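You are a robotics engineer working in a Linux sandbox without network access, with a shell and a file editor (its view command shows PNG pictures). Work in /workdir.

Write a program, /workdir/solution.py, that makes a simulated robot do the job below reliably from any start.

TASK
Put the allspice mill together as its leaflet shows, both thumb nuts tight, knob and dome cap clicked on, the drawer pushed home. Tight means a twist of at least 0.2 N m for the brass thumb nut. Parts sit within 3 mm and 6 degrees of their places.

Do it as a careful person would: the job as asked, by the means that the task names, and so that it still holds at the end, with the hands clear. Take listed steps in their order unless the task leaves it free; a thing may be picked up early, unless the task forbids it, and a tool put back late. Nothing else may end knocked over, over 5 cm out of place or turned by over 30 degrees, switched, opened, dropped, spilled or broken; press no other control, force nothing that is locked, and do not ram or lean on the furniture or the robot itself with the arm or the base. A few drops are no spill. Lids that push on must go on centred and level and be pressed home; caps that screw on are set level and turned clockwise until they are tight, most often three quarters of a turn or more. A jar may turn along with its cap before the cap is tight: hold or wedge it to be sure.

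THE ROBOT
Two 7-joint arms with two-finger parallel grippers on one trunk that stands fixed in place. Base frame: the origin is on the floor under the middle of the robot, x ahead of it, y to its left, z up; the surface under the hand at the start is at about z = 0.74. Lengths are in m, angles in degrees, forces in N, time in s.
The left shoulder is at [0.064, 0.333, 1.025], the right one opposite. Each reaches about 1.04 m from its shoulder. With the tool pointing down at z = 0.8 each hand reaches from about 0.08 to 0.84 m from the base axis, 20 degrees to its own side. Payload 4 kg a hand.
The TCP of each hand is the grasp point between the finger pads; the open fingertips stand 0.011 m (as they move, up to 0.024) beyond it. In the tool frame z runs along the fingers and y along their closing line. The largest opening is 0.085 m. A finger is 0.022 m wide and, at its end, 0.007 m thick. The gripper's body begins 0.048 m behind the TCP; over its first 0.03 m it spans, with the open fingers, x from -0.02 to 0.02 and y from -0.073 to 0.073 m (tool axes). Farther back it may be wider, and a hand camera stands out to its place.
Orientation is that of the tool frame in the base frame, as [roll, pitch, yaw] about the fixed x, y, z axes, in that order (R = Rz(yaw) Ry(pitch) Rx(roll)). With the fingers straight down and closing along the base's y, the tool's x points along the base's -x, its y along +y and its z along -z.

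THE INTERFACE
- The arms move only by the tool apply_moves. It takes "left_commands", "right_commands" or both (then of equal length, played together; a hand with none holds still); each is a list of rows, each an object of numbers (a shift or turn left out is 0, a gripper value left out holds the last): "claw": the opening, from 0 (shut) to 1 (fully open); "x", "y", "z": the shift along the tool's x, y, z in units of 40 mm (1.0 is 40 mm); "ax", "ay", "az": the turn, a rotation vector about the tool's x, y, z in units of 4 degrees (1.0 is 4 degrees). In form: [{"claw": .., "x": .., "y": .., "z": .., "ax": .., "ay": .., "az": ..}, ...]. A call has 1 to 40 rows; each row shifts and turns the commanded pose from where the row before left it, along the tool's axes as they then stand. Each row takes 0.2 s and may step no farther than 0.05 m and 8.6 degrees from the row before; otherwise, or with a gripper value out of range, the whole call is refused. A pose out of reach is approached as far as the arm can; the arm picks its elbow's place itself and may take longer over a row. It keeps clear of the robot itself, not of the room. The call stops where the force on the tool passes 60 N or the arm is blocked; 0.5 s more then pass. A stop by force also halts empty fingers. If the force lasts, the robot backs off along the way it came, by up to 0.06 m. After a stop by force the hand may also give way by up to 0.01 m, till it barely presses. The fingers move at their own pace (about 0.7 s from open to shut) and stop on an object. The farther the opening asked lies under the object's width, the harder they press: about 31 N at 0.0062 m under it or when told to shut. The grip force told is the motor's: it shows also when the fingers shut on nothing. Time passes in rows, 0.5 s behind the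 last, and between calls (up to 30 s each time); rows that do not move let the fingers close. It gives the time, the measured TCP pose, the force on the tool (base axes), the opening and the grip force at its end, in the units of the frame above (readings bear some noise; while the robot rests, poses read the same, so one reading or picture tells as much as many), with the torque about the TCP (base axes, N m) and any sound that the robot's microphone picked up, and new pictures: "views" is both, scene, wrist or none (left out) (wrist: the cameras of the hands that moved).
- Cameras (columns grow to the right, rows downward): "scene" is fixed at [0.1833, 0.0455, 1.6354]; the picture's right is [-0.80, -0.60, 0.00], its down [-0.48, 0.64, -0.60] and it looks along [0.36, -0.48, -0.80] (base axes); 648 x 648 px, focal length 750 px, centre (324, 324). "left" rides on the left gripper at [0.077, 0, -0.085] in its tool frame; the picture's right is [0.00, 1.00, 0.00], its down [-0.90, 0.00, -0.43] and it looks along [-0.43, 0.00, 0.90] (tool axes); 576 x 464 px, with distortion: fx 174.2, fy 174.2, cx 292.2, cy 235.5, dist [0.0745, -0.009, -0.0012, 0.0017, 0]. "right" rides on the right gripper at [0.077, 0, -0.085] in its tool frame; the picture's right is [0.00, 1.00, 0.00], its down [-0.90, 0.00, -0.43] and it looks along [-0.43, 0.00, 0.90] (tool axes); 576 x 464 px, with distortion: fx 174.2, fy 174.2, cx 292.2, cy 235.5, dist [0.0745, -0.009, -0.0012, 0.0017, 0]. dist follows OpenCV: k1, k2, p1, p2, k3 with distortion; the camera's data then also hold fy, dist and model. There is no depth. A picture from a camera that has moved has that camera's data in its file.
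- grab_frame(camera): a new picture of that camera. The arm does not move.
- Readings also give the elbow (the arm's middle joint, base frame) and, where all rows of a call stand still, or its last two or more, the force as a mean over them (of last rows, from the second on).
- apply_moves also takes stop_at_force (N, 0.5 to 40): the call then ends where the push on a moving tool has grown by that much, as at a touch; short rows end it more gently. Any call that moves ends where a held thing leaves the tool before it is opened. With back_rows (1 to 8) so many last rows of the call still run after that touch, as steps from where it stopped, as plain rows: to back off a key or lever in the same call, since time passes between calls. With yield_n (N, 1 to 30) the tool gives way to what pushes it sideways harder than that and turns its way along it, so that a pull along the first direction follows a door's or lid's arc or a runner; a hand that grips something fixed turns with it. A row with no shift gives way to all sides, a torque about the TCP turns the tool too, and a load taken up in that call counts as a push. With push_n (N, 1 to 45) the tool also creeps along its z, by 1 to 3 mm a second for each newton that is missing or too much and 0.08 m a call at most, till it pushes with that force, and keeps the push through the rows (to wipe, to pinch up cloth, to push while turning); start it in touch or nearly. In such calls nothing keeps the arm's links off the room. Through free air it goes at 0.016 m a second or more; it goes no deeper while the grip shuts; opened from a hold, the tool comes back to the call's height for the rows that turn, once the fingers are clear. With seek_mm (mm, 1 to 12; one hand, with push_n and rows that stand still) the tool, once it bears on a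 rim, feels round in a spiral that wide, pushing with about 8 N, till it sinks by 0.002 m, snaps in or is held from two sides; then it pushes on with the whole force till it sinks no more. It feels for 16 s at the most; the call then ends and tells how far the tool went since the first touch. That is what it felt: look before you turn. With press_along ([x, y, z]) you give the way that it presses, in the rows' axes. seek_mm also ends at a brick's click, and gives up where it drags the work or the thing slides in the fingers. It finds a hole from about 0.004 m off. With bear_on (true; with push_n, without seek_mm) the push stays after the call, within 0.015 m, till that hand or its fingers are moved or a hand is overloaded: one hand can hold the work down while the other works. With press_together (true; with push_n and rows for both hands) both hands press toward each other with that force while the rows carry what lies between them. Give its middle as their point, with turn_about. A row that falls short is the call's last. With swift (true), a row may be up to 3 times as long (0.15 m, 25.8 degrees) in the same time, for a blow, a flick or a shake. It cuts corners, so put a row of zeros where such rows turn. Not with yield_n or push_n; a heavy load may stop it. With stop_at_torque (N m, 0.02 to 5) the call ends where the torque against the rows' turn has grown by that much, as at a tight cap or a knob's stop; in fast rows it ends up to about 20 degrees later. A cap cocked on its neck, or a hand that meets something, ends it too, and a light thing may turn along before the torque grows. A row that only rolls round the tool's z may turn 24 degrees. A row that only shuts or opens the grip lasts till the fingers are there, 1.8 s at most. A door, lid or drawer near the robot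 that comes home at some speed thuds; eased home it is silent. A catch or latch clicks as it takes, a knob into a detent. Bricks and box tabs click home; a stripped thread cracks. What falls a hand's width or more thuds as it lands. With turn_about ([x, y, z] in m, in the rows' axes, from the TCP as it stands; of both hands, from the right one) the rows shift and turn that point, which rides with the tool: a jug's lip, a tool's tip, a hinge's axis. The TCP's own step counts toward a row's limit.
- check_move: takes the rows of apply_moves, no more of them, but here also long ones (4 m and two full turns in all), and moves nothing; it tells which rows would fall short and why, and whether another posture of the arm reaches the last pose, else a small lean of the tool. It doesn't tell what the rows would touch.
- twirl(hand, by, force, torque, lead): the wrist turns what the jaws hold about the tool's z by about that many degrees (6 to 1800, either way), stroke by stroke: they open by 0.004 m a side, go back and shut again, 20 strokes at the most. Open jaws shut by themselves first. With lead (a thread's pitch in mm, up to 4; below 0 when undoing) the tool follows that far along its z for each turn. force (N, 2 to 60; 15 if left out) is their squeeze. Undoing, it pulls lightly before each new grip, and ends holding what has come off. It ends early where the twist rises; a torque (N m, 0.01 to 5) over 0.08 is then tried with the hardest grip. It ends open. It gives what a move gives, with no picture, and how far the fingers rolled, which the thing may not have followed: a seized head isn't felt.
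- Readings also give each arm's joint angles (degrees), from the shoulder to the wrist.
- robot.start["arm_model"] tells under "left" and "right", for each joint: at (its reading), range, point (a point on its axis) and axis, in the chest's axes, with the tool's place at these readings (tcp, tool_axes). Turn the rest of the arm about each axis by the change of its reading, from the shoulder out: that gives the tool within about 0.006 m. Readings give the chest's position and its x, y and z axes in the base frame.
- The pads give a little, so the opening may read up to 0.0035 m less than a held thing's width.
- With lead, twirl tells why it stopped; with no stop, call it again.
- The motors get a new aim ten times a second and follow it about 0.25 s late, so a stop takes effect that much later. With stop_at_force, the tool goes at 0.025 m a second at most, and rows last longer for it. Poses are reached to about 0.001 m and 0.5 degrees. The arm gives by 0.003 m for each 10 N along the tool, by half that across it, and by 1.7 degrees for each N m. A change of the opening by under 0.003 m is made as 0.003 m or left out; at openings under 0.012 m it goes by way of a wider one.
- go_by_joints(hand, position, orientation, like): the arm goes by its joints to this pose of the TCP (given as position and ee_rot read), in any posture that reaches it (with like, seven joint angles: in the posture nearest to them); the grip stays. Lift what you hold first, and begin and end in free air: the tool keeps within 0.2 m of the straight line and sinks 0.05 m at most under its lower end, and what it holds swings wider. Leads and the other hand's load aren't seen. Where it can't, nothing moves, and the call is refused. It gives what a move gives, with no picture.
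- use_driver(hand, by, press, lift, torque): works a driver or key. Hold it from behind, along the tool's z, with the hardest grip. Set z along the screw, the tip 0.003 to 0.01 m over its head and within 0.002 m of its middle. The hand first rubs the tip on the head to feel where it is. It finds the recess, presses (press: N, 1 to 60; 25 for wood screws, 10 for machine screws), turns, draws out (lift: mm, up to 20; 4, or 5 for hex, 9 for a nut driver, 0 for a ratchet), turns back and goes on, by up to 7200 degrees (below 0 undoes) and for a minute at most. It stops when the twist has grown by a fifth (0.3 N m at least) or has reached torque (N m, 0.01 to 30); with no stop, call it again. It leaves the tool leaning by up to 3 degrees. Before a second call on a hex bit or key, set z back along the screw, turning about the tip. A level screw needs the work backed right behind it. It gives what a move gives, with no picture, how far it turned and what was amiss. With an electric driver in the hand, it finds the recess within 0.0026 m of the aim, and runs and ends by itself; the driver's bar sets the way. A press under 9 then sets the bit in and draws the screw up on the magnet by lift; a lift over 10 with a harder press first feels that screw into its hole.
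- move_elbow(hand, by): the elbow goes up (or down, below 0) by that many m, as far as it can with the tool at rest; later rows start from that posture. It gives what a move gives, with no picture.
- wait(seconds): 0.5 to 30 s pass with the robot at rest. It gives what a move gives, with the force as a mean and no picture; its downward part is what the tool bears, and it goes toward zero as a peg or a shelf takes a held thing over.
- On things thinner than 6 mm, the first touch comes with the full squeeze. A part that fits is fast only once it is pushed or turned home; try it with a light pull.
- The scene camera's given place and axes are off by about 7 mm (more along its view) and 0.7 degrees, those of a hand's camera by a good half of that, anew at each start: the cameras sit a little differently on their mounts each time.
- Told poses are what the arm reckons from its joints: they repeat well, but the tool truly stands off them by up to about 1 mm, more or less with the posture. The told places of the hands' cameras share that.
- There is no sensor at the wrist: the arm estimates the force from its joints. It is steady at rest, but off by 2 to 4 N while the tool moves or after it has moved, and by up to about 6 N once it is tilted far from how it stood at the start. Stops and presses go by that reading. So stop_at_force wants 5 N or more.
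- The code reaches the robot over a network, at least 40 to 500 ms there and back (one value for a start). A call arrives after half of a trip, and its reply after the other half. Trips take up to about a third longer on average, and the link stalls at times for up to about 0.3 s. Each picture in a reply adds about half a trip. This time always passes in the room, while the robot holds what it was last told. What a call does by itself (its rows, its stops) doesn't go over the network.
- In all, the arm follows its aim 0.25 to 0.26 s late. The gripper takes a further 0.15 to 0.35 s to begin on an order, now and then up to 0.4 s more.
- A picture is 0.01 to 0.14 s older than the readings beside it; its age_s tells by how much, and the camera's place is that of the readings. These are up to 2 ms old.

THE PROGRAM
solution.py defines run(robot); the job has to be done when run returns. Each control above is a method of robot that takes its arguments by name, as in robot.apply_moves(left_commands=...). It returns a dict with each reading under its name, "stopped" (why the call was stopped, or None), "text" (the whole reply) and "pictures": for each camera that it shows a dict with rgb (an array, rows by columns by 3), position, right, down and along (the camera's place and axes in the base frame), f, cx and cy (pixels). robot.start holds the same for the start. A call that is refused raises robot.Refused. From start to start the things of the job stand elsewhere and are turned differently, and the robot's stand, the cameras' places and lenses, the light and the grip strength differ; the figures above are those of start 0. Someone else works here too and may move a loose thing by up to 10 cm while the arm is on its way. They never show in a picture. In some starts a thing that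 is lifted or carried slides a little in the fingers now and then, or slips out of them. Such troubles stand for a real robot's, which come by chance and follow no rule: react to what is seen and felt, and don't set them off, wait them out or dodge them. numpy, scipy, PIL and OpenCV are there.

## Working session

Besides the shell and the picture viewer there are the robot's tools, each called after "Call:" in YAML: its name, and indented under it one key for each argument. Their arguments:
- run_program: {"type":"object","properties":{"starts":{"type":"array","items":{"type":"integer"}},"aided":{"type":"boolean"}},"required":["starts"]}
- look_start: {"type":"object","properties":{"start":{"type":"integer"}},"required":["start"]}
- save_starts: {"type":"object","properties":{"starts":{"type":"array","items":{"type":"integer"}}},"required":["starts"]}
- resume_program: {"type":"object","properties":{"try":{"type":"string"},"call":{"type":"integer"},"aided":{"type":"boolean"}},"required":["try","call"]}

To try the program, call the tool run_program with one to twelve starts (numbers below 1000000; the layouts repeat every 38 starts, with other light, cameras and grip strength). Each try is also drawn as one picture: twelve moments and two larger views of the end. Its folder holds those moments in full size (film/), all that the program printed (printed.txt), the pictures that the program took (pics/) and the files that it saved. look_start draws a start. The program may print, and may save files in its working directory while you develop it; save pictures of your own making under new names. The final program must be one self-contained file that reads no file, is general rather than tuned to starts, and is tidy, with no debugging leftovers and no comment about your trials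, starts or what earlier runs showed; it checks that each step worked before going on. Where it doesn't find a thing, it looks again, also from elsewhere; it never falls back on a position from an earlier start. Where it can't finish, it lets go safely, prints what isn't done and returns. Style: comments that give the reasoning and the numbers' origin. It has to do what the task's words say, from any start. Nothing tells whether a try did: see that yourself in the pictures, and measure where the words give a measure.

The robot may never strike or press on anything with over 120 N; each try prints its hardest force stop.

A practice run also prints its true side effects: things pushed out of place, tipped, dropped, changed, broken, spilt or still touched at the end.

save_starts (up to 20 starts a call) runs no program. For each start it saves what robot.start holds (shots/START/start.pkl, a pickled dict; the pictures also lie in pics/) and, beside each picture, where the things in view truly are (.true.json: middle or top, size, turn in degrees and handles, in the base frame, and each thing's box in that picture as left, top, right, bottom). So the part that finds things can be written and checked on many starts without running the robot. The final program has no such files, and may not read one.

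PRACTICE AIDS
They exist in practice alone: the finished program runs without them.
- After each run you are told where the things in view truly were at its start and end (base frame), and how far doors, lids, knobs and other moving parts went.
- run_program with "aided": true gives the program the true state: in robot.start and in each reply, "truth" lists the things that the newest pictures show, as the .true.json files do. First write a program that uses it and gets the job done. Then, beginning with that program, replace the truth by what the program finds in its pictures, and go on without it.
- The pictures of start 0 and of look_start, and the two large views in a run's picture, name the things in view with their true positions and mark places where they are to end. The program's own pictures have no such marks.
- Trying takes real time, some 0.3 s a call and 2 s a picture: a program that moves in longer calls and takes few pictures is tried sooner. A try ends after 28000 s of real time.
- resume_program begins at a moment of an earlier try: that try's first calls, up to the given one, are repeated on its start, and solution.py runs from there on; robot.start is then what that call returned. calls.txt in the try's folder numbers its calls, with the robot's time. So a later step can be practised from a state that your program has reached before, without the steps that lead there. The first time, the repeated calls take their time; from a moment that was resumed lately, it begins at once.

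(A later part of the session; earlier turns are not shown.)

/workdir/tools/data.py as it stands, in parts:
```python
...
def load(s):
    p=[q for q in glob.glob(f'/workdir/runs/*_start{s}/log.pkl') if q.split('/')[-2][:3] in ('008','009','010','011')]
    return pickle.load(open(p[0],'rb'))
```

Call:
run_program:
  starts: [114,115,117,118,120,125,126,128,129,130,131,133]

```text
start 114: the program ran to its end; ended at 1329 s after 431 calls; force stops 0; side effects: none; picture: runs/027_start114/film.png
truly, at the start (base frame, m): walnut mill box middle [0.654, -0.371, 0.806], turned -92.0 degrees; ring burr middle [0.647, -0.549, 0.75], turned -131.0 degrees; burr spindle middle [0.704, -0.183, 0.804], turned -88.0 degrees; copper hopper middle [0.568, -0.224, 0.763], turned 1.0 degrees; iron bridge middle [0.648, -0.15, 0.767], turned -88.0 degrees; brass bush middle [0.508, -0.202, 0.75], turned 115.0 degrees; red grind ring middle [0.604, -0.712, 0.747], turned -42.0 degrees; steel crank middle [0.441, -0.294, 0.749], turned 4.0 degrees; catch drawer middle [0.427, -0.486, 0.76], turned 149.0 degrees; brass thumb nut middle [0.5, -0.386, 0.747], turned 72.0 degrees; brass thumb nut middle [0.733, -0.678, 0.747], turned -152.0 degrees; black dome cap middle [0.724, -0.476, 0.749], turned 9.0 degrees; walnut crank knob middle [0.508, -0.511, 0.754], turned 3.0 degrees; cork stopper middle [0.482, -0.049, 0.752], turned -90.0 degrees; cork stopper middle [0.482, 0.013, 0.752], turned -90.0 degrees; cork stopper middle [0.482, 0.075, 0.752], turned -90.0 degrees
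truly, at the end (base frame, m): walnut mill box middle [0.654, -0.371, 0.806], turned -92.0 degrees; ring burr middle [0.654, -0.372, 0.818], turned -90.0 degrees; burr spindle middle [0.654, -0.372, 0.856], turned -87.0 degrees; copper hopper middle [0.654, -0.371, 0.831], turned -26.0 degrees; iron bridge middle [0.648, -0.15, 0.767], turned -88.0 degrees; brass bush middle [0.508, -0.202, 0.75], turned 115.0 degrees; red grind ring middle [0.604, -0.712, 0.747], turned -42.0 degrees; steel crank middle [0.441, -0.294, 0.749], turned 4.0 degrees; catch drawer middle [0.427, -0.486, 0.76], turned 149.0 degrees; brass thumb nut middle [0.5, -0.386, 0.747], turned 72.0 degrees; brass thumb nut middle [0.733, -0.678, 0.747], turned -152.0 degrees; black dome cap middle [0.724, -0.476, 0.749], turned 9.0 degrees; walnut crank knob middle [0.508, -0.511, 0.754], turned 3.0 degrees; lemongrass stalk middle [0.497, 0.399, 0.787], turned -90.0 degrees; top rail middle [0.497, 0.225, 0.746], turned -88.0 degrees; cork stopper middle [0.482, -0.049, 0.752], turned -90.0 degrees
The mill is not finished: the hopper isn't to be found. Parts that are not set in: hopper, bridge, nut, nut, bush, ring, crank, knob, cap, drawer.

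start 115: the program ran to its end; ended at 846 s after 340 calls; force stops 0; side effects: none; picture: runs/027_start115/film.png
truly, at the start (base frame, m): walnut mill box middle [0.701, -0.356, 0.806], turned -96.0 degrees; ring burr middle [0.553, -0.469, 0.75], turned -75.0 degrees; burr spindle middle [0.731, -0.137, 0.804], turned -98.0 degrees; copper hopper middle [0.481, -0.07, 0.763], turned -60.0 degrees; iron bridge middle [0.681, -0.094, 0.767], turned -98.0 degrees; brass bush middle [0.552, -0.098, 0.75], turned -35.0 degrees; red grind ring middle [0.545, -0.383, 0.747], turned -75.0 degrees; steel crank middle [0.476, -0.24, 0.749], turned -90.0 degrees; catch drawer middle [0.565, -0.189, 0.76], turned -153.0 degrees; brass thumb nut middle [0.675, -0.575, 0.747], turned -147.0 degrees; brass thumb nut middle [0.697, -0.518, 0.747], turned 143.0 degrees; black dome cap middle [0.63, -0.554, 0.749], turned 2.0 degrees; walnut crank knob middle [0.488, -0.441, 0.754], turned 38.0 degrees; lemongrass stalk middle [0.547, 0.449, 0.787], turned -90.0 degrees; filling stand middle [0.637, 0.48, 0.749], turned -90.0 degrees; blue-labelled tube middle [0.727, 0.509, 0.797], turned -90.0 degrees
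truly, at the end (base frame, m): walnut mill box middle [0.701, -0.356, 0.806], turned -96.0 degrees; ring burr middle [0.701, -0.356, 0.818], turned -95.0 degrees; burr spindle middle [0.701, -0.356, 0.856], turned -97.0 degrees; copper hopper middle [0.7, -0.357, 0.831], turned -66.0 degrees; iron bridge middle [0.701, -0.356, 0.858], turned -96.0 degrees; red grind ring middle [0.701, -0.356, 0.881], turned -82.0 degrees; steel crank middle [0.697, -0.392, 0.898], turned -95.0 degrees; catch drawer middle [0.671, -0.353, 0.772], turned -96.0 degrees; brass thumb nut middle [0.706, -0.305, 0.869], turned 146.0 degrees; brass thumb nut middle [0.695, -0.408, 0.869], turned 122.0 degrees; black dome cap middle [0.701, -0.357, 0.913], turned 10.0 degrees; walnut crank knob middle [0.694, -0.429, 0.906], turned 30.0 degrees; lemongrass stalk middle [0.547, 0.449, 0.787], turned -90.0 degrees; top rail middle [0.547, 0.275, 0.746], turned -88.0 degrees; cork stopper middle [0.532, 0.125, 0.752], turned -90.0 degrees
The mill is put together.

start 117: the program ran to its end; ended at 5140 s after 1803 calls; force stops 0; side effects: none; picture: runs/027_start117/film.png
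truly, at the start (base frame, m): walnut mill box middle [0.567, -0.407, 0.806], turned 116.0 degrees; ring burr middle [0.714, -0.557, 0.75], turned 94.0 degrees; burr spindle middle [0.708, -0.188, 0.804], turned -92.0 degrees; copper hopper middle [0.552, -0.147, 0.763], turned -169.0 degrees; iron bridge middle [0.654, -0.152, 0.767], turned -92.0 degrees; brass bush middle [0.595, -0.27, 0.75], turned 154.0 degrees; red grind ring middle [0.655, -0.641, 0.747], turned 13.0 degrees; steel crank middle [0.447, -0.642, 0.749], turned -26.0 degrees; catch drawer middle [0.515, -0.225, 0.76], turned -90.0 degrees; brass thumb nut middle [0.403, -0.279, 0.747], turned -113.0 degrees; brass thumb nut middle [0.567, -0.6, 0.747], turned -89.0 degrees; black dome cap middle [0.701, -0.403, 0.749], turned 41.0 degrees; walnut crank knob middle [0.438, -0.425, 0.754], turned -61.0 degrees; header sign middle [0.701, 0.015, 0.83], turned -90.0 degrees; rack upright middle [0.627, -0.013, 0.782], turned -90.0 degrees; price sign middle [0.56, 0.015, 0.763], turned -90.0 degrees
truly, at the end (base frame, m): walnut mill box middle [0.567, -0.407, 0.806], turned 116.0 degrees; ring burr middle [0.567, -0.407, 0.818], turned 116.0 degrees; burr spindle middle [0.568, -0.407, 0.856], turned -95.0 degrees; copper hopper middle [0.568, -0.407, 0.831], turned -172.0 degrees; iron bridge middle [0.568, -0.407, 0.858], turned -64.0 degrees; brass bush middle [0.595, -0.27, 0.75], turned 154.0 degrees; red grind ring middle [0.655, -0.641, 0.747], turned 13.0 degrees; steel crank middle [0.447, -0.642, 0.749], turned -26.0 degrees; catch drawer middle [0.515, -0.225, 0.76], turned -90.0 degrees; brass thumb nut middle [0.498, -0.345, 0.747], turned -126.0 degrees; brass thumb nut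 middle [0.567, -0.6, 0.747], turned -89.0 degrees; black dome cap middle [0.701, -0.403, 0.749], turned 41.0 degrees; walnut crank knob middle [0.438, -0.425, 0.754], turned -61.0 degrees; lemongrass stalk middle [0.497, 0.399, 0.787], turned -90.0 degrees; top rail middle [0.497, 0.225, 0.746], turned -88.0 degrees; cork stopper middle [0.482, -0.049, 0.752], turned -90.0 degrees
The mill is not finished: the nut couldn't be made out. Parts that are not set in: nut, nut, bush, ring, crank, knob, cap, drawer.

start 118: the program ran to its end; ended at 698 s after 297 calls; force stops 0; side effects: none; picture: runs/027_start118/film.png
truly, at the start (base frame, m): walnut mill box middle [0.714, -0.393, 0.806], turned -91.0 degrees; ring burr middle [0.651, -0.62, 0.75], turned -22.0 degrees; burr spindle middle [0.759, -0.241, 0.804], turned -93.0 degrees; copper hopper middle [0.583, -0.173, 0.763], turned -83.0 degrees; iron bridge middle [0.706, -0.203, 0.767], turned -93.0 degrees; brass bush middle [0.601, -0.407, 0.75], turned 27.0 degrees; red grind ring middle [0.473, -0.436, 0.747], turned 20.0 degrees; steel crank middle [0.725, -0.581, 0.749], turned 117.0 degrees; catch drawer middle [0.555, -0.313, 0.76], turned -4.0 degrees; brass thumb nut middle [0.701, -0.7, 0.747], turned 100.0 degrees; brass thumb nut middle [0.601, -0.55, 0.747], turned 1.0 degrees; black dome cap middle [0.555, -0.701, 0.749], turned 136.0 degrees; walnut crank knob middle [0.529, -0.531, 0.754], turned 62.0 degrees; cork stopper middle [0.532, -0.037, 0.752], turned -90.0 degrees; cork stopper middle [0.532, 0.025, 0.752], turned -90.0 degrees; cork stopper middle [0.532, -0.099, 0.752], turned -90.0 degrees
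truly, at the end (base frame, m): walnut mill box middle [0.714, -0.393, 0.806], turned -91.0 degrees; ring burr middle [0.715, -0.392, 0.818], turned -92.0 degrees; burr spindle middle [0.714, -0.393, 0.856], turned -92.0 degrees; copper hopper middle [0.714, -0.393, 0.831], turned -84.0 degrees; iron bridge middle [0.714, -0.392, 0.858], turned -91.0 degrees; brass bush middle [0.714, -0.393, 0.864], turned 28.0 degrees; red grind ring middle [0.714, -0.393, 0.881], turned 19.0 degrees; steel crank middle [0.714, -0.429, 0.898], turned -90.0 degrees; catch drawer middle [0.684, -0.392, 0.772], turned -91.0 degrees; brass thumb nut middle [0.715, -0.341, 0.869], turned 69.0 degrees; brass thumb nut middle [0.713, -0.445, 0.869], turned -30.0 degrees; black dome cap middle [0.714, -0.394, 0.913], turned 147.0 degrees; walnut crank knob middle [0.714, -0.466, 0.906], turned 74.0 degrees; lemongrass stalk middle [0.547, 0.349, 0.787], turned -90.0 degrees; cork stopper middle [0.532, -0.099, 0.752], turned -90.0 degrees; top rail middle [0.547, 0.175, 0.746], turned -88.0 degrees
The mill is put together.

start 120: the program ran to its end; ended at 849 s after 318 calls; force stops 0; side effects: none; picture: runs/027_start120/film.png
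truly, at the start (base frame, m): walnut mill box middle [0.656, -0.297, 0.806], turned -87.0 degrees; ring burr middle [0.35, -0.459, 0.75], turned -25.0 degrees; burr spindle middle [0.696, -0.158, 0.804], turned -86.0 degrees; copper hopper middle [0.505, -0.196, 0.763], turned -169.0 degrees; iron bridge middle [0.638, -0.127, 0.767], turned -86.0 degrees; brass bush middle [0.625, -0.409, 0.75], turned 126.0 degrees; red grind ring middle [0.576, -0.445, 0.747], turned -93.0 degrees; steel crank middle [0.558, -0.643, 0.749], turned -78.0 degrees; catch drawer middle [0.396, -0.146, 0.76], turned -94.0 degrees; brass thumb nut middle [0.419, -0.32, 0.747], turned -107.0 degrees; brass thumb nut middle [0.553, -0.514, 0.747], turned -162.0 degrees; black dome cap middle [0.492, -0.449, 0.749], turned 45.0 degrees; walnut crank knob middle [0.483, -0.365, 0.754], turned 69.0 degrees; cork stopper middle [0.482, 0.001, 0.752], turned -90.0 degrees; cork stopper middle [0.482, 0.063, 0.752], turned -90.0 degrees; cork stopper middle [0.482, 0.125, 0.752], turned -90.0 degrees
truly, at the end (base frame, m): walnut mill box middle [0.657, -0.296, 0.806], turned -88.0 degrees; ring burr middle [0.657, -0.296, 0.818], turned -86.0 degrees; burr spindle middle [0.657, -0.296, 0.856], turned -88.0 degrees; copper hopper middle [0.657, -0.296, 0.831], turned -167.0 degrees; iron bridge middle [0.657, -0.295, 0.858], turned -88.0 degrees; brass bush middle [0.657, -0.296, 0.864], turned 130.0 degrees; red grind ring middle [0.657, -0.296, 0.881], turned -87.0 degrees; steel crank middle [0.659, -0.333, 0.898], turned -87.0 degrees; catch drawer middle [0.627, -0.298, 0.772], turned -88.0 degrees; brass thumb nut middle [0.655, -0.244, 0.869], turned -134.0 degrees; brass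 thumb nut middle [0.659, -0.348, 0.869], turned 173.0 degrees; black dome cap middle [0.657, -0.297, 0.913], turned 44.0 degrees; walnut crank knob middle [0.66, -0.369, 0.906], turned 66.0 degrees; lemongrass stalk middle [0.497, 0.449, 0.787], turned -90.0 degrees; top rail middle [0.497, 0.275, 0.746], turned -88.0 degrees; cork stopper middle [0.482, 0.125, 0.752], turned -90.0 degrees
The mill is put together.

start 125: the program ran to its end; ended at 799 s after 333 calls; force stops 0; side effects: none; picture: runs/027_start125/film.png
truly, at the start (base frame, m): walnut mill box middle [0.512, -0.367, 0.806], turned -84.0 degrees; ring burr middle [0.69, -0.408, 0.75], turned -164.0 degrees; burr spindle middle [0.762, -0.204, 0.804], turned -85.0 degrees; copper hopper middle [0.614, -0.11, 0.763], turned -90.0 degrees; iron bridge middle [0.704, -0.174, 0.767], turned -85.0 degrees; brass bush middle [0.747, -0.49, 0.75], turned -117.0 degrees; red grind ring middle [0.554, -0.625, 0.747], turned 133.0 degrees; steel crank middle [0.78, -0.643, 0.749], turned -54.0 degrees; catch drawer middle [0.54, -0.197, 0.76], turned 89.0 degrees; brass thumb nut middle [0.712, -0.308, 0.747], turned 167.0 degrees; brass thumb nut middle [0.419, -0.494, 0.747], turned 138.0 degrees; black dome cap middle [0.578, -0.697, 0.749], turned 75.0 degrees; walnut crank knob middle [0.76, -0.398, 0.754], turned 97.0 degrees; cork stopper middle [0.532, 0.013, 0.752], turned -90.0 degrees; cork stopper middle [0.532, -0.049, 0.752], turned -90.0 degrees; cork stopper middle [0.532, 0.075, 0.752], turned -90.0 degrees
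truly, at the end (base frame, m): walnut mill box middle [0.546, -0.381, 0.806], turned -83.0 degrees; ring burr middle [0.547, -0.381, 0.818], turned -84.0 degrees; burr spindle middle [0.546, -0.382, 0.856], turned -83.0 degrees; copper hopper middle [0.547, -0.382, 0.831], turned -83.0 degrees; iron bridge middle [0.546, -0.381, 0.858], turned -83.0 degrees; brass bush middle [0.546, -0.381, 0.864], turned -110.0 degrees; red grind ring middle [0.546, -0.381, 0.881], turned 156.0 degrees; steel crank middle [0.55, -0.417, 0.898], turned -83.0 degrees; catch drawer middle [0.517, -0.384, 0.772], turned -83.0 degrees; brass thumb nut middle [0.54, -0.33, 0.869], turned 143.0 degrees; brass thumb nut middle [0.553, -0.433, 0.869], turned 110.0 degrees; black dome cap middle [0.546, -0.382, 0.913], turned 96.0 degrees; walnut crank knob middle [0.555, -0.454, 0.907], turned 103.0 degrees; lemongrass stalk middle [0.547, 0.399, 0.787], turned -90.0 degrees; top rail middle [0.547, 0.225, 0.746], turned -88.0 degrees; cork stopper middle [0.532, -0.049, 0.752], turned -90.0 degrees
The mill is put together.

start 126: the program ran to its end; ended at 1154 s after 407 calls; force stops 0; side effects: none; picture: runs/027_start126/film.png
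truly, at the start (base frame, m): walnut mill box middle [0.651, -0.384, 0.806], turned -98.0 degrees; ring burr middle [0.372, -0.452, 0.75], turned -167.0 degrees; burr spindle middle [0.698, -0.208, 0.804], turned -90.0 degrees; copper hopper middle [0.551, -0.104, 0.763], turned -110.0 degrees; iron bridge middle [0.643, -0.173, 0.767], turned -90.0 degrees; brass bush middle [0.449, -0.149, 0.75], turned -57.0 degrees; red grind ring middle [0.694, -0.541, 0.747], turned 3.0 degrees; steel crank middle [0.457, -0.463, 0.749], turned -36.0 degrees; catch drawer middle [0.484, -0.23, 0.76], turned -104.0 degrees; brass thumb nut middle [0.529, -0.379, 0.747], turned 134.0 degrees; brass thumb nut middle [0.489, -0.572, 0.747], turned 37.0 degrees; black dome cap middle [0.386, -0.369, 0.749], turned 118.0 degrees; walnut crank knob middle [0.638, -0.525, 0.754], turned -91.0 degrees; cork stopper middle [0.482, 0.013, 0.752], turned -90.0 degrees; cork stopper middle [0.482, -0.049, 0.752], turned -90.0 degrees; cork stopper middle [0.482, 0.075, 0.752], turned -90.0 degrees
truly, at the end (base frame, m): walnut mill box middle [0.651, -0.384, 0.806], turned -98.0 degrees; ring burr middle [0.651, -0.384, 0.818], turned -101.0 degrees; burr spindle middle [0.651, -0.385, 0.856], turned -98.0 degrees; copper hopper middle [0.651, -0.384, 0.831], turned -103.0 degrees; iron bridge middle [0.651, -0.384, 0.858], turned -98.0 degrees; brass bush middle [0.651, -0.385, 0.864], turned -38.0 degrees; red grind ring middle [0.651, -0.385, 0.881], turned 11.0 degrees; steel crank middle [0.646, -0.422, 0.897], turned -97.0 degrees; catch drawer middle [0.621, -0.38, 0.772], turned -98.0 degrees; brass thumb nut middle [0.644, -0.435, 0.869], turned 137.0 degrees; brass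 thumb nut middle [0.658, -0.332, 0.869], turned 13.0 degrees; black dome cap middle [0.651, -0.386, 0.913], turned 129.0 degrees; walnut crank knob middle [0.641, -0.458, 0.905], turned -88.0 degrees; lemongrass stalk middle [0.497, 0.399, 0.787], turned -90.0 degrees; top rail middle [0.497, 0.225, 0.746], turned -88.0 degrees; spindle stand middle [0.67, -0.173, 0.751], turned -90.0 degrees
The mill is put together.

start 128: the program ran to its end; ended at 794 s after 310 calls; force stops 0; side effects: none; picture: runs/027_start128/film.png
truly, at the start (base frame, m): walnut mill box middle [0.651, -0.52, 0.806], turned -91.0 degrees; ring burr middle [0.492, -0.606, 0.75], turned 129.0 degrees; burr spindle middle [0.703, -0.252, 0.804], turned -96.0 degrees; copper hopper middle [0.383, -0.291, 0.763], turned 55.0 degrees; iron bridge middle [0.653, -0.211, 0.767], turned -96.0 degrees; brass bush middle [0.553, -0.275, 0.75], turned -36.0 degrees; red grind ring middle [0.599, -0.402, 0.747], turned 150.0 degrees; steel crank middle [0.584, -0.713, 0.749], turned -52.0 degrees; catch drawer middle [0.449, -0.391, 0.76], turned 76.0 degrees; brass thumb nut middle [0.643, -0.342, 0.747], turned -72.0 degrees; brass thumb nut middle [0.693, -0.677, 0.747], turned -42.0 degrees; black dome cap middle [0.588, -0.353, 0.749], turned -170.0 degrees; walnut crank knob middle [0.489, -0.501, 0.754], turned -167.0 degrees; cork stopper middle [0.482, -0.049, 0.752], turned -90.0 degrees; cork stopper middle [0.482, 0.013, 0.752], turned -90.0 degrees; cork stopper middle [0.482, 0.075, 0.752], turned -90.0 degrees
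truly, at the end (base frame, m): walnut mill box middle [0.651, -0.52, 0.806], turned -91.0 degrees; ring burr middle [0.652, -0.52, 0.818], turned 88.0 degrees; burr spindle middle [0.652, -0.521, 0.856], turned -92.0 degrees; copper hopper middle [0.651, -0.519, 0.831], turned 54.0 degrees; iron bridge middle [0.652, -0.52, 0.858], turned -91.0 degrees; brass bush middle [0.652, -0.521, 0.864], turned -38.0 degrees; red grind ring middle [0.652, -0.521, 0.881], turned 147.0 degrees; steel crank middle [0.651, -0.557, 0.898], turned -91.0 degrees; catch drawer middle [0.621, -0.519, 0.772], turned -91.0 degrees; brass thumb nut middle [0.653, -0.468, 0.869], turned -102.0 degrees; brass thumb nut middle [0.65, -0.572, 0.869], turned -70.0 degrees; black dome cap middle [0.652, -0.522, 0.913], turned -173.0 degrees; walnut crank knob middle [0.65, -0.594, 0.905], turned -175.0 degrees; lemongrass stalk middle [0.497, 0.399, 0.787], turned -90.0 degrees; top rail middle [0.497, 0.225, 0.746], turned -88.0 degrees; spindle stand middle [0.679, -0.214, 0.751], turned -96.0 degrees
The mill is put together.

start 129: the program ran to its end; ended at 778 s after 305 calls; force stops 0; side effects: none; picture: runs/027_start129/film.png
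truly, at the start (base frame, m): walnut mill box middle [0.659, -0.362, 0.806], turned -88.0 degrees; ring burr middle [0.579, -0.538, 0.75], turned 10.0 degrees; burr spindle middle [0.716, -0.219, 0.804], turned -88.0 degrees; copper hopper middle [0.555, -0.116, 0.763], turned -18.0 degrees; iron bridge middle [0.66, -0.186, 0.767], turned -88.0 degrees; brass bush middle [0.431, -0.271, 0.75], turned -167.0 degrees; red grind ring middle [0.69, -0.48, 0.747], turned 60.0 degrees; steel crank middle [0.606, -0.666, 0.749], turned -86.0 degrees; catch drawer middle [0.438, -0.434, 0.76], turned -174.0 degrees; brass thumb nut middle [0.476, -0.269, 0.747], turned -32.0 degrees; brass thumb nut middle [0.542, -0.289, 0.747], turned 59.0 degrees; black dome cap middle [0.598, -0.486, 0.749], turned -82.0 degrees; walnut crank knob middle [0.529, -0.447, 0.754], turned 174.0 degrees; cork stopper middle [0.482, -0.049, 0.752], turned -90.0 degrees; cork stopper middle [0.482, 0.013, 0.752], turned -90.0 degrees; cork stopper middle [0.482, 0.075, 0.752], turned -90.0 degrees
truly, at the end (base frame, m): walnut mill box middle [0.659, -0.362, 0.806], turned -88.0 degrees; ring burr middle [0.659, -0.362, 0.818], turned 94.0 degrees; burr spindle middle [0.659, -0.362, 0.856], turned -87.0 degrees; copper hopper middle [0.659, -0.362, 0.831], turned -15.0 degrees; iron bridge middle [0.658, -0.361, 0.858], turned -88.0 degrees; brass bush middle [0.658, -0.362, 0.864], turned -165.0 degrees; red grind ring middle [0.658, -0.362, 0.881], turned 64.0 degrees; steel crank middle [0.661, -0.398, 0.898], turned -87.0 degrees; catch drawer middle [0.629, -0.364, 0.772], turned -88.0 degrees; brass thumb nut middle [0.657, -0.31, 0.869], turned -76.0 degrees; brass thumb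 nut middle [0.661, -0.414, 0.869], turned 26.0 degrees; black dome cap middle [0.659, -0.362, 0.913], turned -80.0 degrees; walnut crank knob middle [0.663, -0.435, 0.907], turned 175.0 degrees; lemongrass stalk middle [0.497, 0.399, 0.787], turned -90.0 degrees; top rail middle [0.497, 0.225, 0.746], turned -88.0 degrees; spindle stand middle [0.687, -0.185, 0.751], turned -88.0 degrees
The mill is put together.

start 130: the program ran to its end; ended at 714 s after 299 calls; force stops 0; side effects: none; picture: runs/027_start130/film.png
truly, at the start (base frame, m): walnut mill box middle [0.623, -0.363, 0.806], turned -84.0 degrees; ring burr middle [0.608, -0.543, 0.75], turned 3.0 degrees; burr spindle middle [0.715, -0.2, 0.804], turned -90.0 degrees; copper hopper middle [0.376, -0.289, 0.763], turned 118.0 degrees; iron bridge middle [0.66, -0.165, 0.767], turned -90.0 degrees; brass bush middle [0.875, -0.143, 0.75], turned 4.0 degrees; red grind ring middle [0.599, -0.66, 0.747], turned 50.0 degrees; steel crank middle [0.286, -0.476, 0.749], turned 150.0 degrees; catch drawer middle [0.561, -0.184, 0.76], turned -85.0 degrees; brass thumb nut middle [0.632, -0.487, 0.747], turned -74.0 degrees; brass thumb nut middle [0.471, -0.427, 0.747], turned -29.0 degrees; black dome cap middle [0.696, -0.582, 0.749], turned 137.0 degrees; walnut crank knob middle [0.441, -0.52, 0.754], turned -14.0 degrees; cork stopper middle [0.482, 0.013, 0.752], turned -90.0 degrees; cork stopper middle [0.482, -0.049, 0.752], turned -90.0 degrees; cork stopper middle [0.482, 0.075, 0.752], turned -90.0 degrees
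truly, at the end (base frame, m): walnut mill box middle [0.623, -0.363, 0.806], turned -84.0 degrees; ring burr middle [0.623, -0.363, 0.818], turned -85.0 degrees; burr spindle middle [0.622, -0.363, 0.856], turned -84.0 degrees; copper hopper middle [0.623, -0.363, 0.831], turned 124.0 degrees; iron bridge middle [0.622, -0.362, 0.858], turned -84.0 degrees; brass bush middle [0.622, -0.363, 0.864], turned 22.0 degrees; red grind ring middle [0.622, -0.363, 0.881], turned 68.0 degrees; steel crank middle [0.626, -0.399, 0.898], turned -83.0 degrees; catch drawer middle [0.593, -0.366, 0.772], turned -84.0 degrees; brass thumb nut middle [0.628, -0.414, 0.869], turned -92.0 degrees; brass thumb nut middle [0.617, -0.311, 0.869], turned -48.0 degrees; black dome cap middle [0.622, -0.364, 0.913], turned 146.0 degrees; walnut crank knob middle [0.631, -0.436, 0.906], turned -26.0 degrees; lemongrass stalk middle [0.497, 0.399, 0.787], turned -90.0 degrees; top rail middle [0.497, 0.225, 0.746], turned -88.0 degrees; cork stopper middle [0.482, -0.049, 0.752], turned -90.0 degrees
The mill is put together.

start 131: the program ran to its end; ended at 808 s after 325 calls; force stops 0; side effects: none; picture: runs/027_start131/film.png
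truly, at the start (base frame, m): walnut mill box middle [0.475, -0.56, 0.806], turned -72.0 degrees; ring burr middle [0.741, -0.398, 0.75], turned -155.0 degrees; burr spindle middle [0.815, -0.2, 0.804], turned -90.0 degrees; copper hopper middle [0.535, -0.137, 0.763], turned -69.0 degrees; iron bridge middle [0.76, -0.165, 0.767], turned -90.0 degrees; brass bush middle [0.709, -0.179, 0.75], turned 62.0 degrees; red grind ring middle [0.706, -0.515, 0.747], turned 140.0 degrees; steel crank middle [0.458, -0.41, 0.749], turned 165.0 degrees; catch drawer middle [0.611, -0.37, 0.76], turned -104.0 degrees; brass thumb nut middle [0.826, -0.687, 0.747], turned -146.0 degrees; brass thumb nut middle [0.621, -0.25, 0.747], turned 83.0 degrees; black dome cap middle [0.492, -0.318, 0.749], turned -85.0 degrees; walnut crank knob middle [0.722, -0.593, 0.754], turned -4.0 degrees; cork stopper middle [0.582, -0.049, 0.752], turned -90.0 degrees; cork stopper middle [0.582, 0.013, 0.752], turned -90.0 degrees; cork stopper middle [0.582, 0.075, 0.752], turned -90.0 degrees
truly, at the end (base frame, m): walnut mill box middle [0.475, -0.559, 0.806], turned -72.0 degrees; ring burr middle [0.475, -0.558, 0.818], turned 105.0 degrees; burr spindle middle [0.475, -0.559, 0.856], turned -73.0 degrees; copper hopper middle [0.475, -0.559, 0.831], turned -66.0 degrees; iron bridge middle [0.474, -0.558, 0.858], turned -73.0 degrees; brass bush middle [0.475, -0.559, 0.864], turned 76.0 degrees; red grind ring middle [0.475, -0.559, 0.881], turned 157.0 degrees; steel crank middle [0.486, -0.593, 0.898], turned -71.0 degrees; catch drawer middle [0.446, -0.568, 0.772], turned -72.0 degrees; brass thumb nut middle [0.491, -0.608, 0.869], turned 159.0 degrees; brass thumb nut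 middle [0.459, -0.509, 0.869], turned 60.0 degrees; black dome cap middle [0.475, -0.559, 0.913], turned -83.0 degrees; walnut crank knob middle [0.498, -0.628, 0.906], turned 9.0 degrees; lemongrass stalk middle [0.597, 0.399, 0.787], turned -90.0 degrees; cork stopper middle [0.582, -0.049, 0.752], turned -90.0 degrees
The mill is put together.

start 133: the program ran to its end; ended at 833 s after 342 calls; force stops 0; side effects: none; picture: runs/027_start133/film.png
truly, at the start (base frame, m): walnut mill box middle [0.633, -0.307, 0.806], turned -166.0 degrees; ring burr middle [0.702, -0.487, 0.75], turned 5.0 degrees; burr spindle middle [0.749, -0.152, 0.804], turned -99.0 degrees; copper hopper middle [0.479, -0.21, 0.763], turned 42.0 degrees; iron bridge middle [0.7, -0.108, 0.767], turned -99.0 degrees; brass bush middle [0.766, -0.268, 0.75], turned -177.0 degrees; red grind ring middle [0.597, -0.548, 0.747], turned -66.0 degrees; steel crank middle [0.743, -0.653, 0.749], turned -148.0 degrees; catch drawer middle [0.427, -0.462, 0.76], turned -157.0 degrees; brass thumb nut middle [0.53, -0.512, 0.747], turned -134.0 degrees; brass thumb nut middle [0.673, -0.572, 0.747], turned -121.0 degrees; black dome cap middle [0.747, -0.324, 0.749], turned -81.0 degrees; walnut crank knob middle [0.587, -0.428, 0.754], turned 114.0 degrees; cork stopper middle [0.532, 0.001, 0.752], turned -90.0 degrees; cork stopper middle [0.532, 0.063, 0.752], turned -90.0 degrees; cork stopper middle [0.532, 0.125, 0.752], turned -90.0 degrees
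truly, at the end (base frame, m): walnut mill box middle [0.632, -0.307, 0.806], turned -166.0 degrees; ring burr middle [0.633, -0.306, 0.818], turned 13.0 degrees; burr spindle middle [0.632, -0.307, 0.856], turned -76.0 degrees; copper hopper middle [0.632, -0.306, 0.831], turned 10.0 degrees; iron bridge middle [0.633, -0.307, 0.858], turned 14.0 degrees; red grind ring middle [0.632, -0.307, 0.881], turned -51.0 degrees; steel crank middle [0.597, -0.316, 0.898], turned -166.0 degrees; catch drawer middle [0.625, -0.278, 0.772], turned -166.0 degrees; brass thumb nut middle [0.582, -0.319, 0.869], turned -133.0 degrees; brass thumb nut middle [0.683, -0.294, 0.869], turned -135.0 degrees; black dome cap middle [0.632, -0.307, 0.913], turned -84.0 degrees; walnut crank knob middle [0.561, -0.325, 0.906], turned 107.0 degrees; lemongrass stalk middle [0.547, 0.449, 0.787], turned -90.0 degrees; top rail middle [0.547, 0.275, 0.746], turned -88.0 degrees; cork stopper middle [0.532, 0.125, 0.752], turned -90.0 degrees
The mill is put together.
```

```bash
cd /workdir
cp -r src tmp/src_ctx8_old; ls runs/027_start114 runs/027_start114/pics | head -40; sed -n 20,75p runs/027_start114/calls.txt | cut -c1-220
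```

```text
runs/027_start114:
calls.txt
film
film.png
pics
printed.txt
solution.py

runs/027_start114/pics:
000_left.json
000_left.png
000_right.json
000_right.png
000_scene.json
000_scene.png
002_right.json
002_right.png
004_right.json
004_right.png
005_right.json
005_right.png
006_right.json
006_right.png
008_right.json
008_right.png
009_right.json
009_right.png
010_right.json
010_right.png
012_right.json
012_right.png
013_right.json
013_right.png
015_right.json
015_right.png
016_right.json
016_right.png
017_right.json
017_right.png
019_right.json
20 51.0 s apply_moves
21 53.2 s apply_moves
22 61.6 s apply_moves
23 66.3 s apply_moves
24 70.9 s apply_moves
25 95.2 s apply_moves
26 98.4 s apply_moves
27 100.2 s apply_moves
28 101.7 s apply_moves
29 103.4 s apply_moves
30 107.5 s apply_moves
31 109.7 s apply_moves
32 112.1 s apply_moves
33 114.5 s apply_moves
34 116.7 s apply_moves
35 119.0 s apply_moves
36 121.5 s apply_moves
37 123.9 s apply_moves
38 126.8 s apply_moves
39 129.2 s apply_moves
40 131.7 s apply_moves
41 134.1 s apply_moves
42 136.5 s apply_moves
43 138.8 s apply_moves
44 141.2 s apply_moves
45 143.6 s apply_moves
46 146.2 s apply_moves
47 148.6 s apply_moves
48 150.9 s apply_moves
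49 153.0 s apply_moves
50 164.8 s apply_moves
51 169.4 s apply_moves
52 174.1 s apply_moves
53 182.3 s apply_moves
54 185.5 s apply_moves
55 187.3 s apply_moves
56 189.0 s apply_moves
57 193.2 s apply_moves
58 194.4 s apply_moves
59 195.9 s apply_moves
60 197.5 s apply_moves
61 199.0 s apply_moves
62 200.2 s apply_moves
63 203.3 s apply_moves
64 206.6 s apply_moves
65 208.4 s apply_moves
66 210.1 s apply_moves
67 214.2 s apply_moves
68 215.5 s apply_moves
69 216.9 s apply_moves
70 218.9 s apply_moves
71 220.8 s apply_moves
72 222.2 s apply_moves
73 223.5 s apply_moves
74 226.6 s apply_moves
75 229.8 s apply_moves
```

View /workdir/runs/027_start114/film.png

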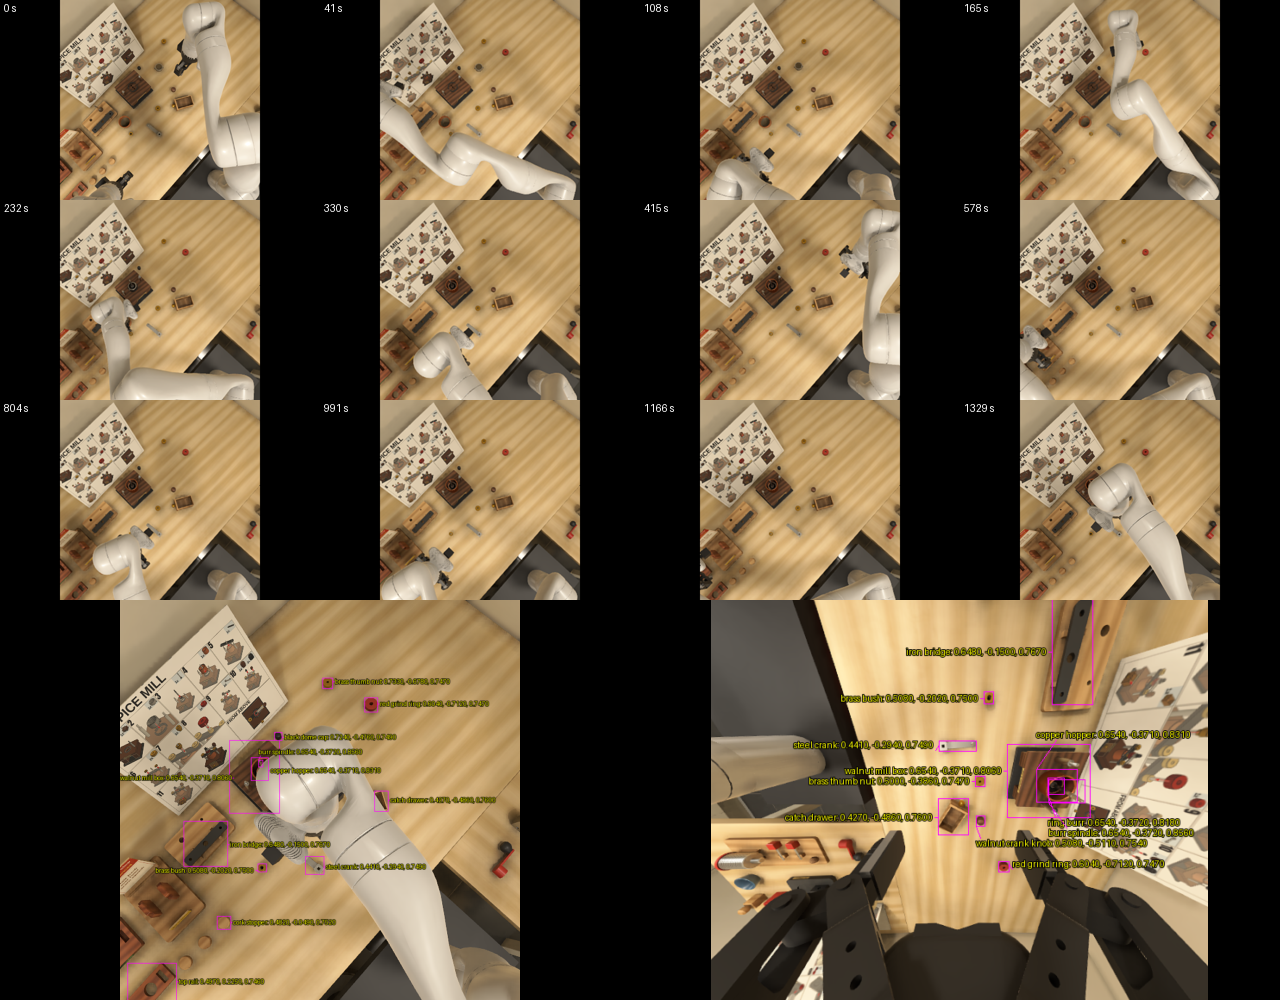

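```bash
cd /workdir && ls runs/027_start114/pics/*.png | sed 's/.*\///' | tr '\n' ' ' | cut -c1-1500; echo; sed -n 75,100p runs/027_start114/calls.txt | tr '\n' ';'; cat runs/027_start114/pics/002_right.json; cat tools/zm.py; ls runs/027_start117/pics/*.png | sed 's/.*\///;s/_right.png//' | tr '\n' ' ' | cut -c1-900
```

```text
000_left.png 000_right.png 000_scene.png 002_right.png 004_right.png 005_right.png 006_right.png 008_right.png 009_right.png 010_right.png 012_right.png 013_right.png 015_right.png 016_right.png 017_right.png 019_right.png 020_right.png 021_right.png 023_right.png 024_right.png 025_right.png 027_right.png 028_right.png 029_right.png 031_right.png 032_right.png 034_right.png 040_right.png 041_right.png 043_right.png 044_right.png 045_right.png 047_right.png 048_right.png 049_right.png 051_right.png 052_right.png 053_right.png 055_right.png 056_right.png 057_right.png 059_right.png 060_right.png 061_right.png 062_right.png 064_right.png 065_right.png 066_right.png 067_right.png 069_right.png 070_right.png 072_right.png 077_right.png 083_right.png 084_right.png 089_right.png 096_right.png 097_right.png 102_right.png 103_right.png 104_right.png 105_right.png 106_right.png 108_right.png 109_right.png 110_right.png 111_right.png 112_right.png 113_right.png 115_right.png 116_right.png 117_right.png 118_right.png 119_right.png 120_right.png 122_right.png 123_right.png 124_right.png 125_right.png 126_right.png 128_right.png 129_right.png 130_right.png 135_right.png 136_right.png 137_right.png 139_right.png 140_right.png 141_right.png 142_right.png 143_right.png 144_right.png 145_right.png 146_right.png 148_right.png 149_right.png 150_right.png 151_right.png 152_right.png 153_right.png 154_right.png 155_right.png 157_right.png 158_right.png 159_right.png 160_right.png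 162_right.png 163

75 229.8 s apply_moves;76 231.7 s apply_moves;77 233.1 s apply_moves;78 235.1 s apply_moves;79 238.1 s apply_moves;80 240.3 s apply_moves;81 242.5 s apply_moves;82 244.9 s apply_moves;83 247.3 s apply_moves;84 249.5 s apply_moves;85 251.9 s apply_moves;86 254.1 s apply_moves;87 257.0 s apply_moves;88 259.4 s apply_moves;89 261.8 s apply_moves;90 264.2 s apply_moves;91 266.6 s apply_moves;92 268.9 s apply_moves;93 271.3 s apply_moves;94 273.7 s apply_moves;95 276.3 s apply_moves;96 278.7 s apply_moves;97 280.9 s apply_moves;98 283.1 s apply_moves;99 295.7 s apply_moves;100 300.3 s apply_moves;{"position": [0.4203, -0.1671, 1.0746], "right": [-1.0, -0.0025, 0.0034], "down": [-0.0008, 0.9032, 0.4293], "along": [-0.0041, 0.4293, -0.9032], "f": 174.2, "cx": 292.2, "cy": 235.5, "fy": 174.2, "dist": [0.0745, -0.009, -0.0012, 0.0017, 0], "model": "radial", "age_s": 0.112}# montage of debug crops: zm.py cols size glob...
import sys,glob,cv2,numpy as np
cols,size=int(sys.argv[1]),int(sys.argv[2]); fs=[f for g in sys.argv[3:] for f in sorted(glob.glob(g))]
ims=[]
for f in fs:
    im=cv2.resize(cv2.imread(f),(size,size),interpolation=cv2.INTER_AREA); cv2.putText(im,f.split('/')[-2].split('start')[-1],(3,size-5),0,0.4,(0,255,255),1,cv2.LINE_AA); ims.append(im)
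while len(ims)%cols: ims.append(ims[0]*0)
cv2.imwrite('/workdir/tmp/m.png',np.vstack([np.hstack(ims[i:i+cols]) for i in range(0,len(ims),cols)])); print(len(fs))
000_left.png 000 000_scene.png 002 004 005 006 008 009 010 012 013 014 016 017 018 020 021 022 024 025 026 028 029 031 032 034 040 048 049 054 062 063 068 076 077 082 091 092 097 098 099 1000 1001 1002 1003 1004 1005 1006 1007 1008 1009 100 1010 1011 1012 1013 1014 1015 1016 1017 1018 1019 101 1020 1021 1022 1023 1024 1025 1026 1027 1028 1029 1030 1031 1032 1033 1034 1035 1037 1038 1039 103 1040 1041 1042 1043 1044 1045 1046 1047 1048 1049 104 1050 1051 1052 1053 1054 1055 1056 1057 1058 1059 105 1060 1061 1062 1063 1064 1065 1066 1067 1068 1069 106 1070 1071 1072 1073 1074 1075 1076 1077 1078 1079 107 1080 1081 1082 1083 1084 1085 1086 1087 1088 1089 1091 1092 1093 1094 1095 1096 1097 1098 1099 109 1100 1101 1102 1103 1104 1105 1106 1107 1108 1109 110 1110 1111 1112 1113 1114 1115 1116 1117 1118 1119 111 1120 1121 1122 1123 1124 1125 1126 1127 1128 1129 112 1130 1131 1132 1133 1134 1135
```

View /workdir/runs/027_start117/film.png

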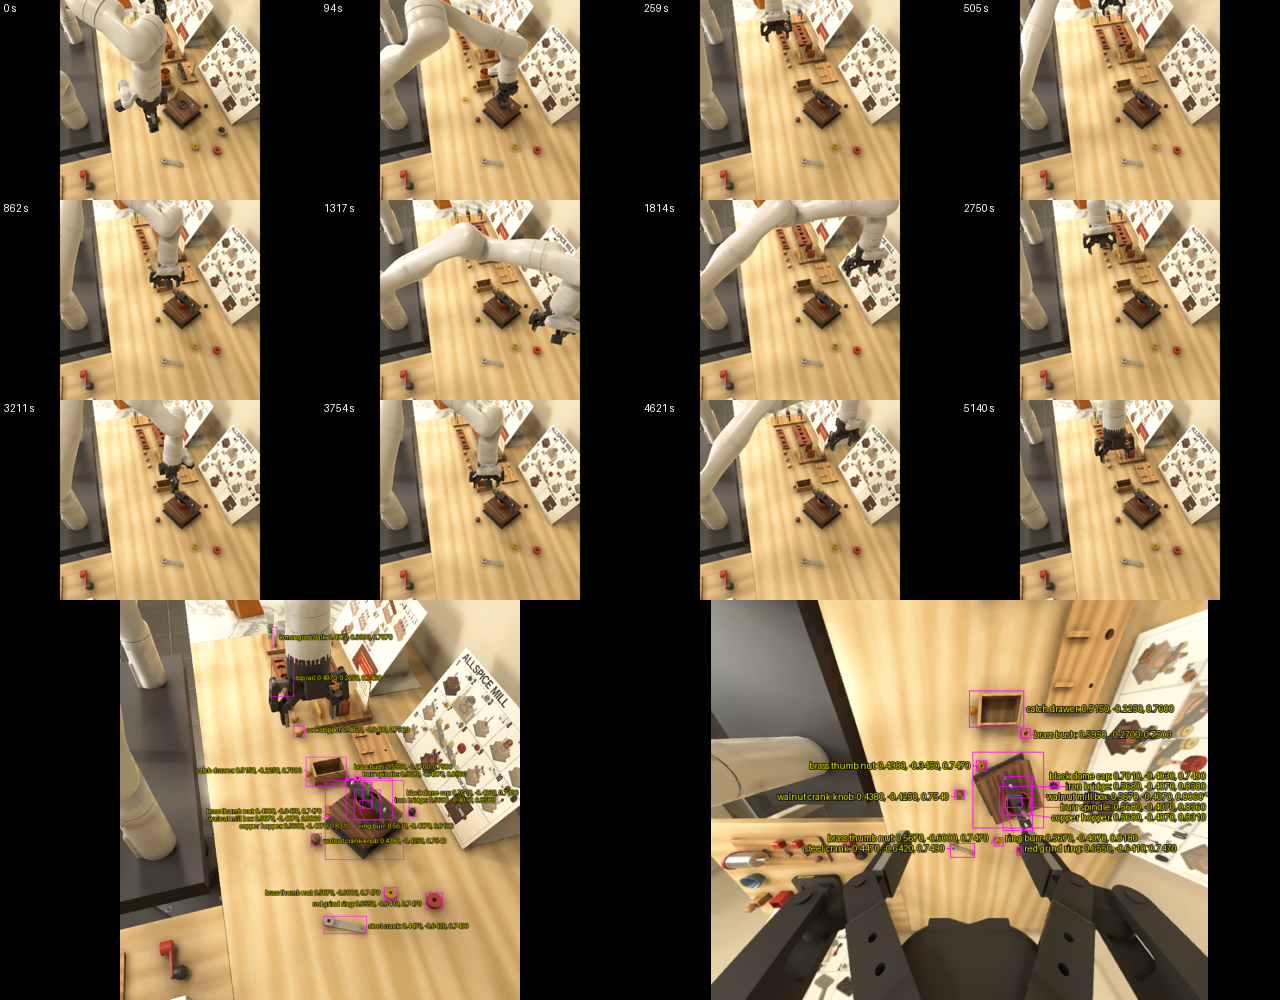

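```bash
cd /workdir && cat > tools/pm.py <<'E'
# montage of a run's hand pictures: pm.py folder cols n n n ...
import sys,cv2,json,numpy as np
f,cols=sys.argv[1],int(sys.argv[2]); ims=[]
for n in sys.argv[3:]:
    p=f'/workdir/runs/{f}/pics/{int(n):03d}_right'; im=cv2.imread(p+'.png'); j=json.load(open(p+'.json'))
    im=(255*(im/255.)**0.75).astype(np.uint8)
    im=cv2.resize(im,(1280//cols,1280//cols*464//576),interpolation=cv2.INTER_AREA)
    cv2.putText(im,f"{n} {np.round(np.array(j['position'])*1000)}",(3,14),0,0.45,(0,255,255),1,cv2.LINE_AA); ims.append(im)
while len(ims)%cols: ims.append(ims[0]*0)
cv2.imwrite('/workdir/tmp/m.png',np.vstack([np.hstack(ims[i:i+cols]) for i in range(0,len(ims),cols)]))
E
python3 tools/pm.py 027_start114 3 89 96 97 102 103 104
```

```text
(no output)
```

View /workdir/tmp/m.png

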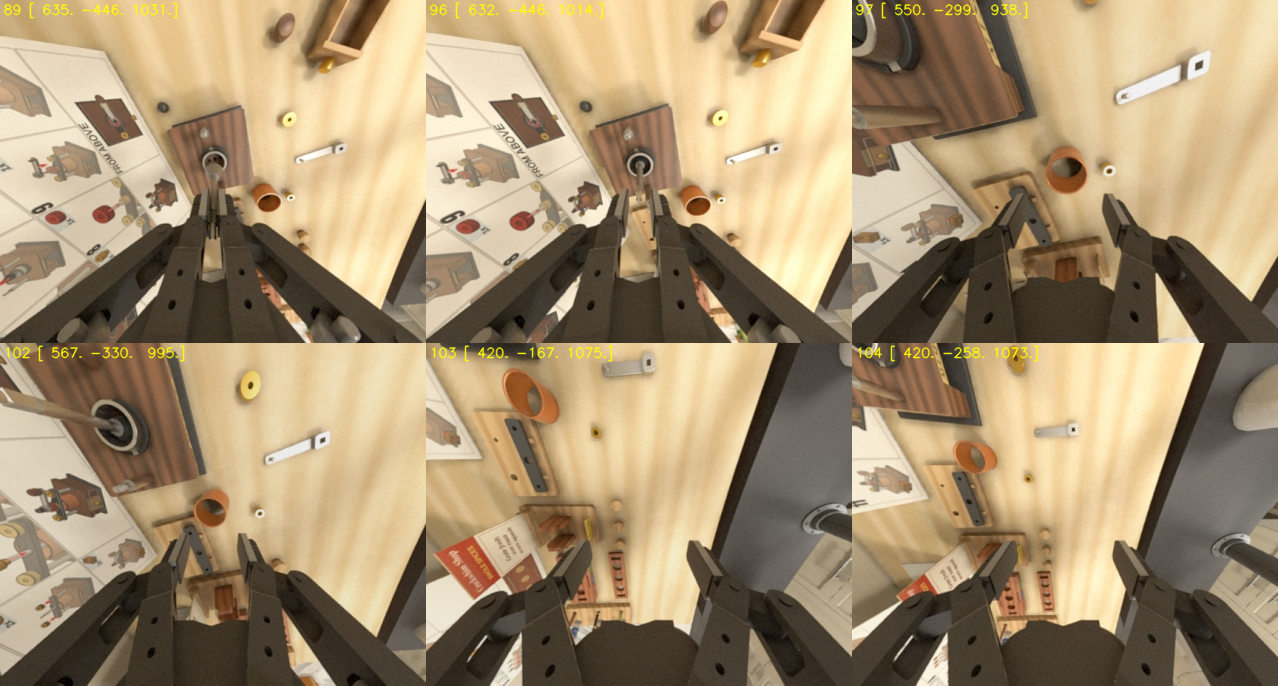

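```bash
cd /workdir && python3 tools/pm.py 027_start114 3 126 128 129 130 135 136 137 139 140; sed -n 99,112p runs/027_start114/calls.txt | tr '\n' ';'
```

```text
99 295.7 s apply_moves;100 300.3 s apply_moves;101 304.9 s apply_moves;102 313.5 s apply_moves;103 316.7 s apply_moves;104 318.6 s apply_moves;105 320.0 s apply_moves;106 323.6 s apply_moves;107 327.8 s apply_moves;108 330.2 s apply_moves;109 332.5 s apply_moves;110 334.9 s apply_moves;111 337.1 s apply_moves;112 339.5 s apply_moves;
```

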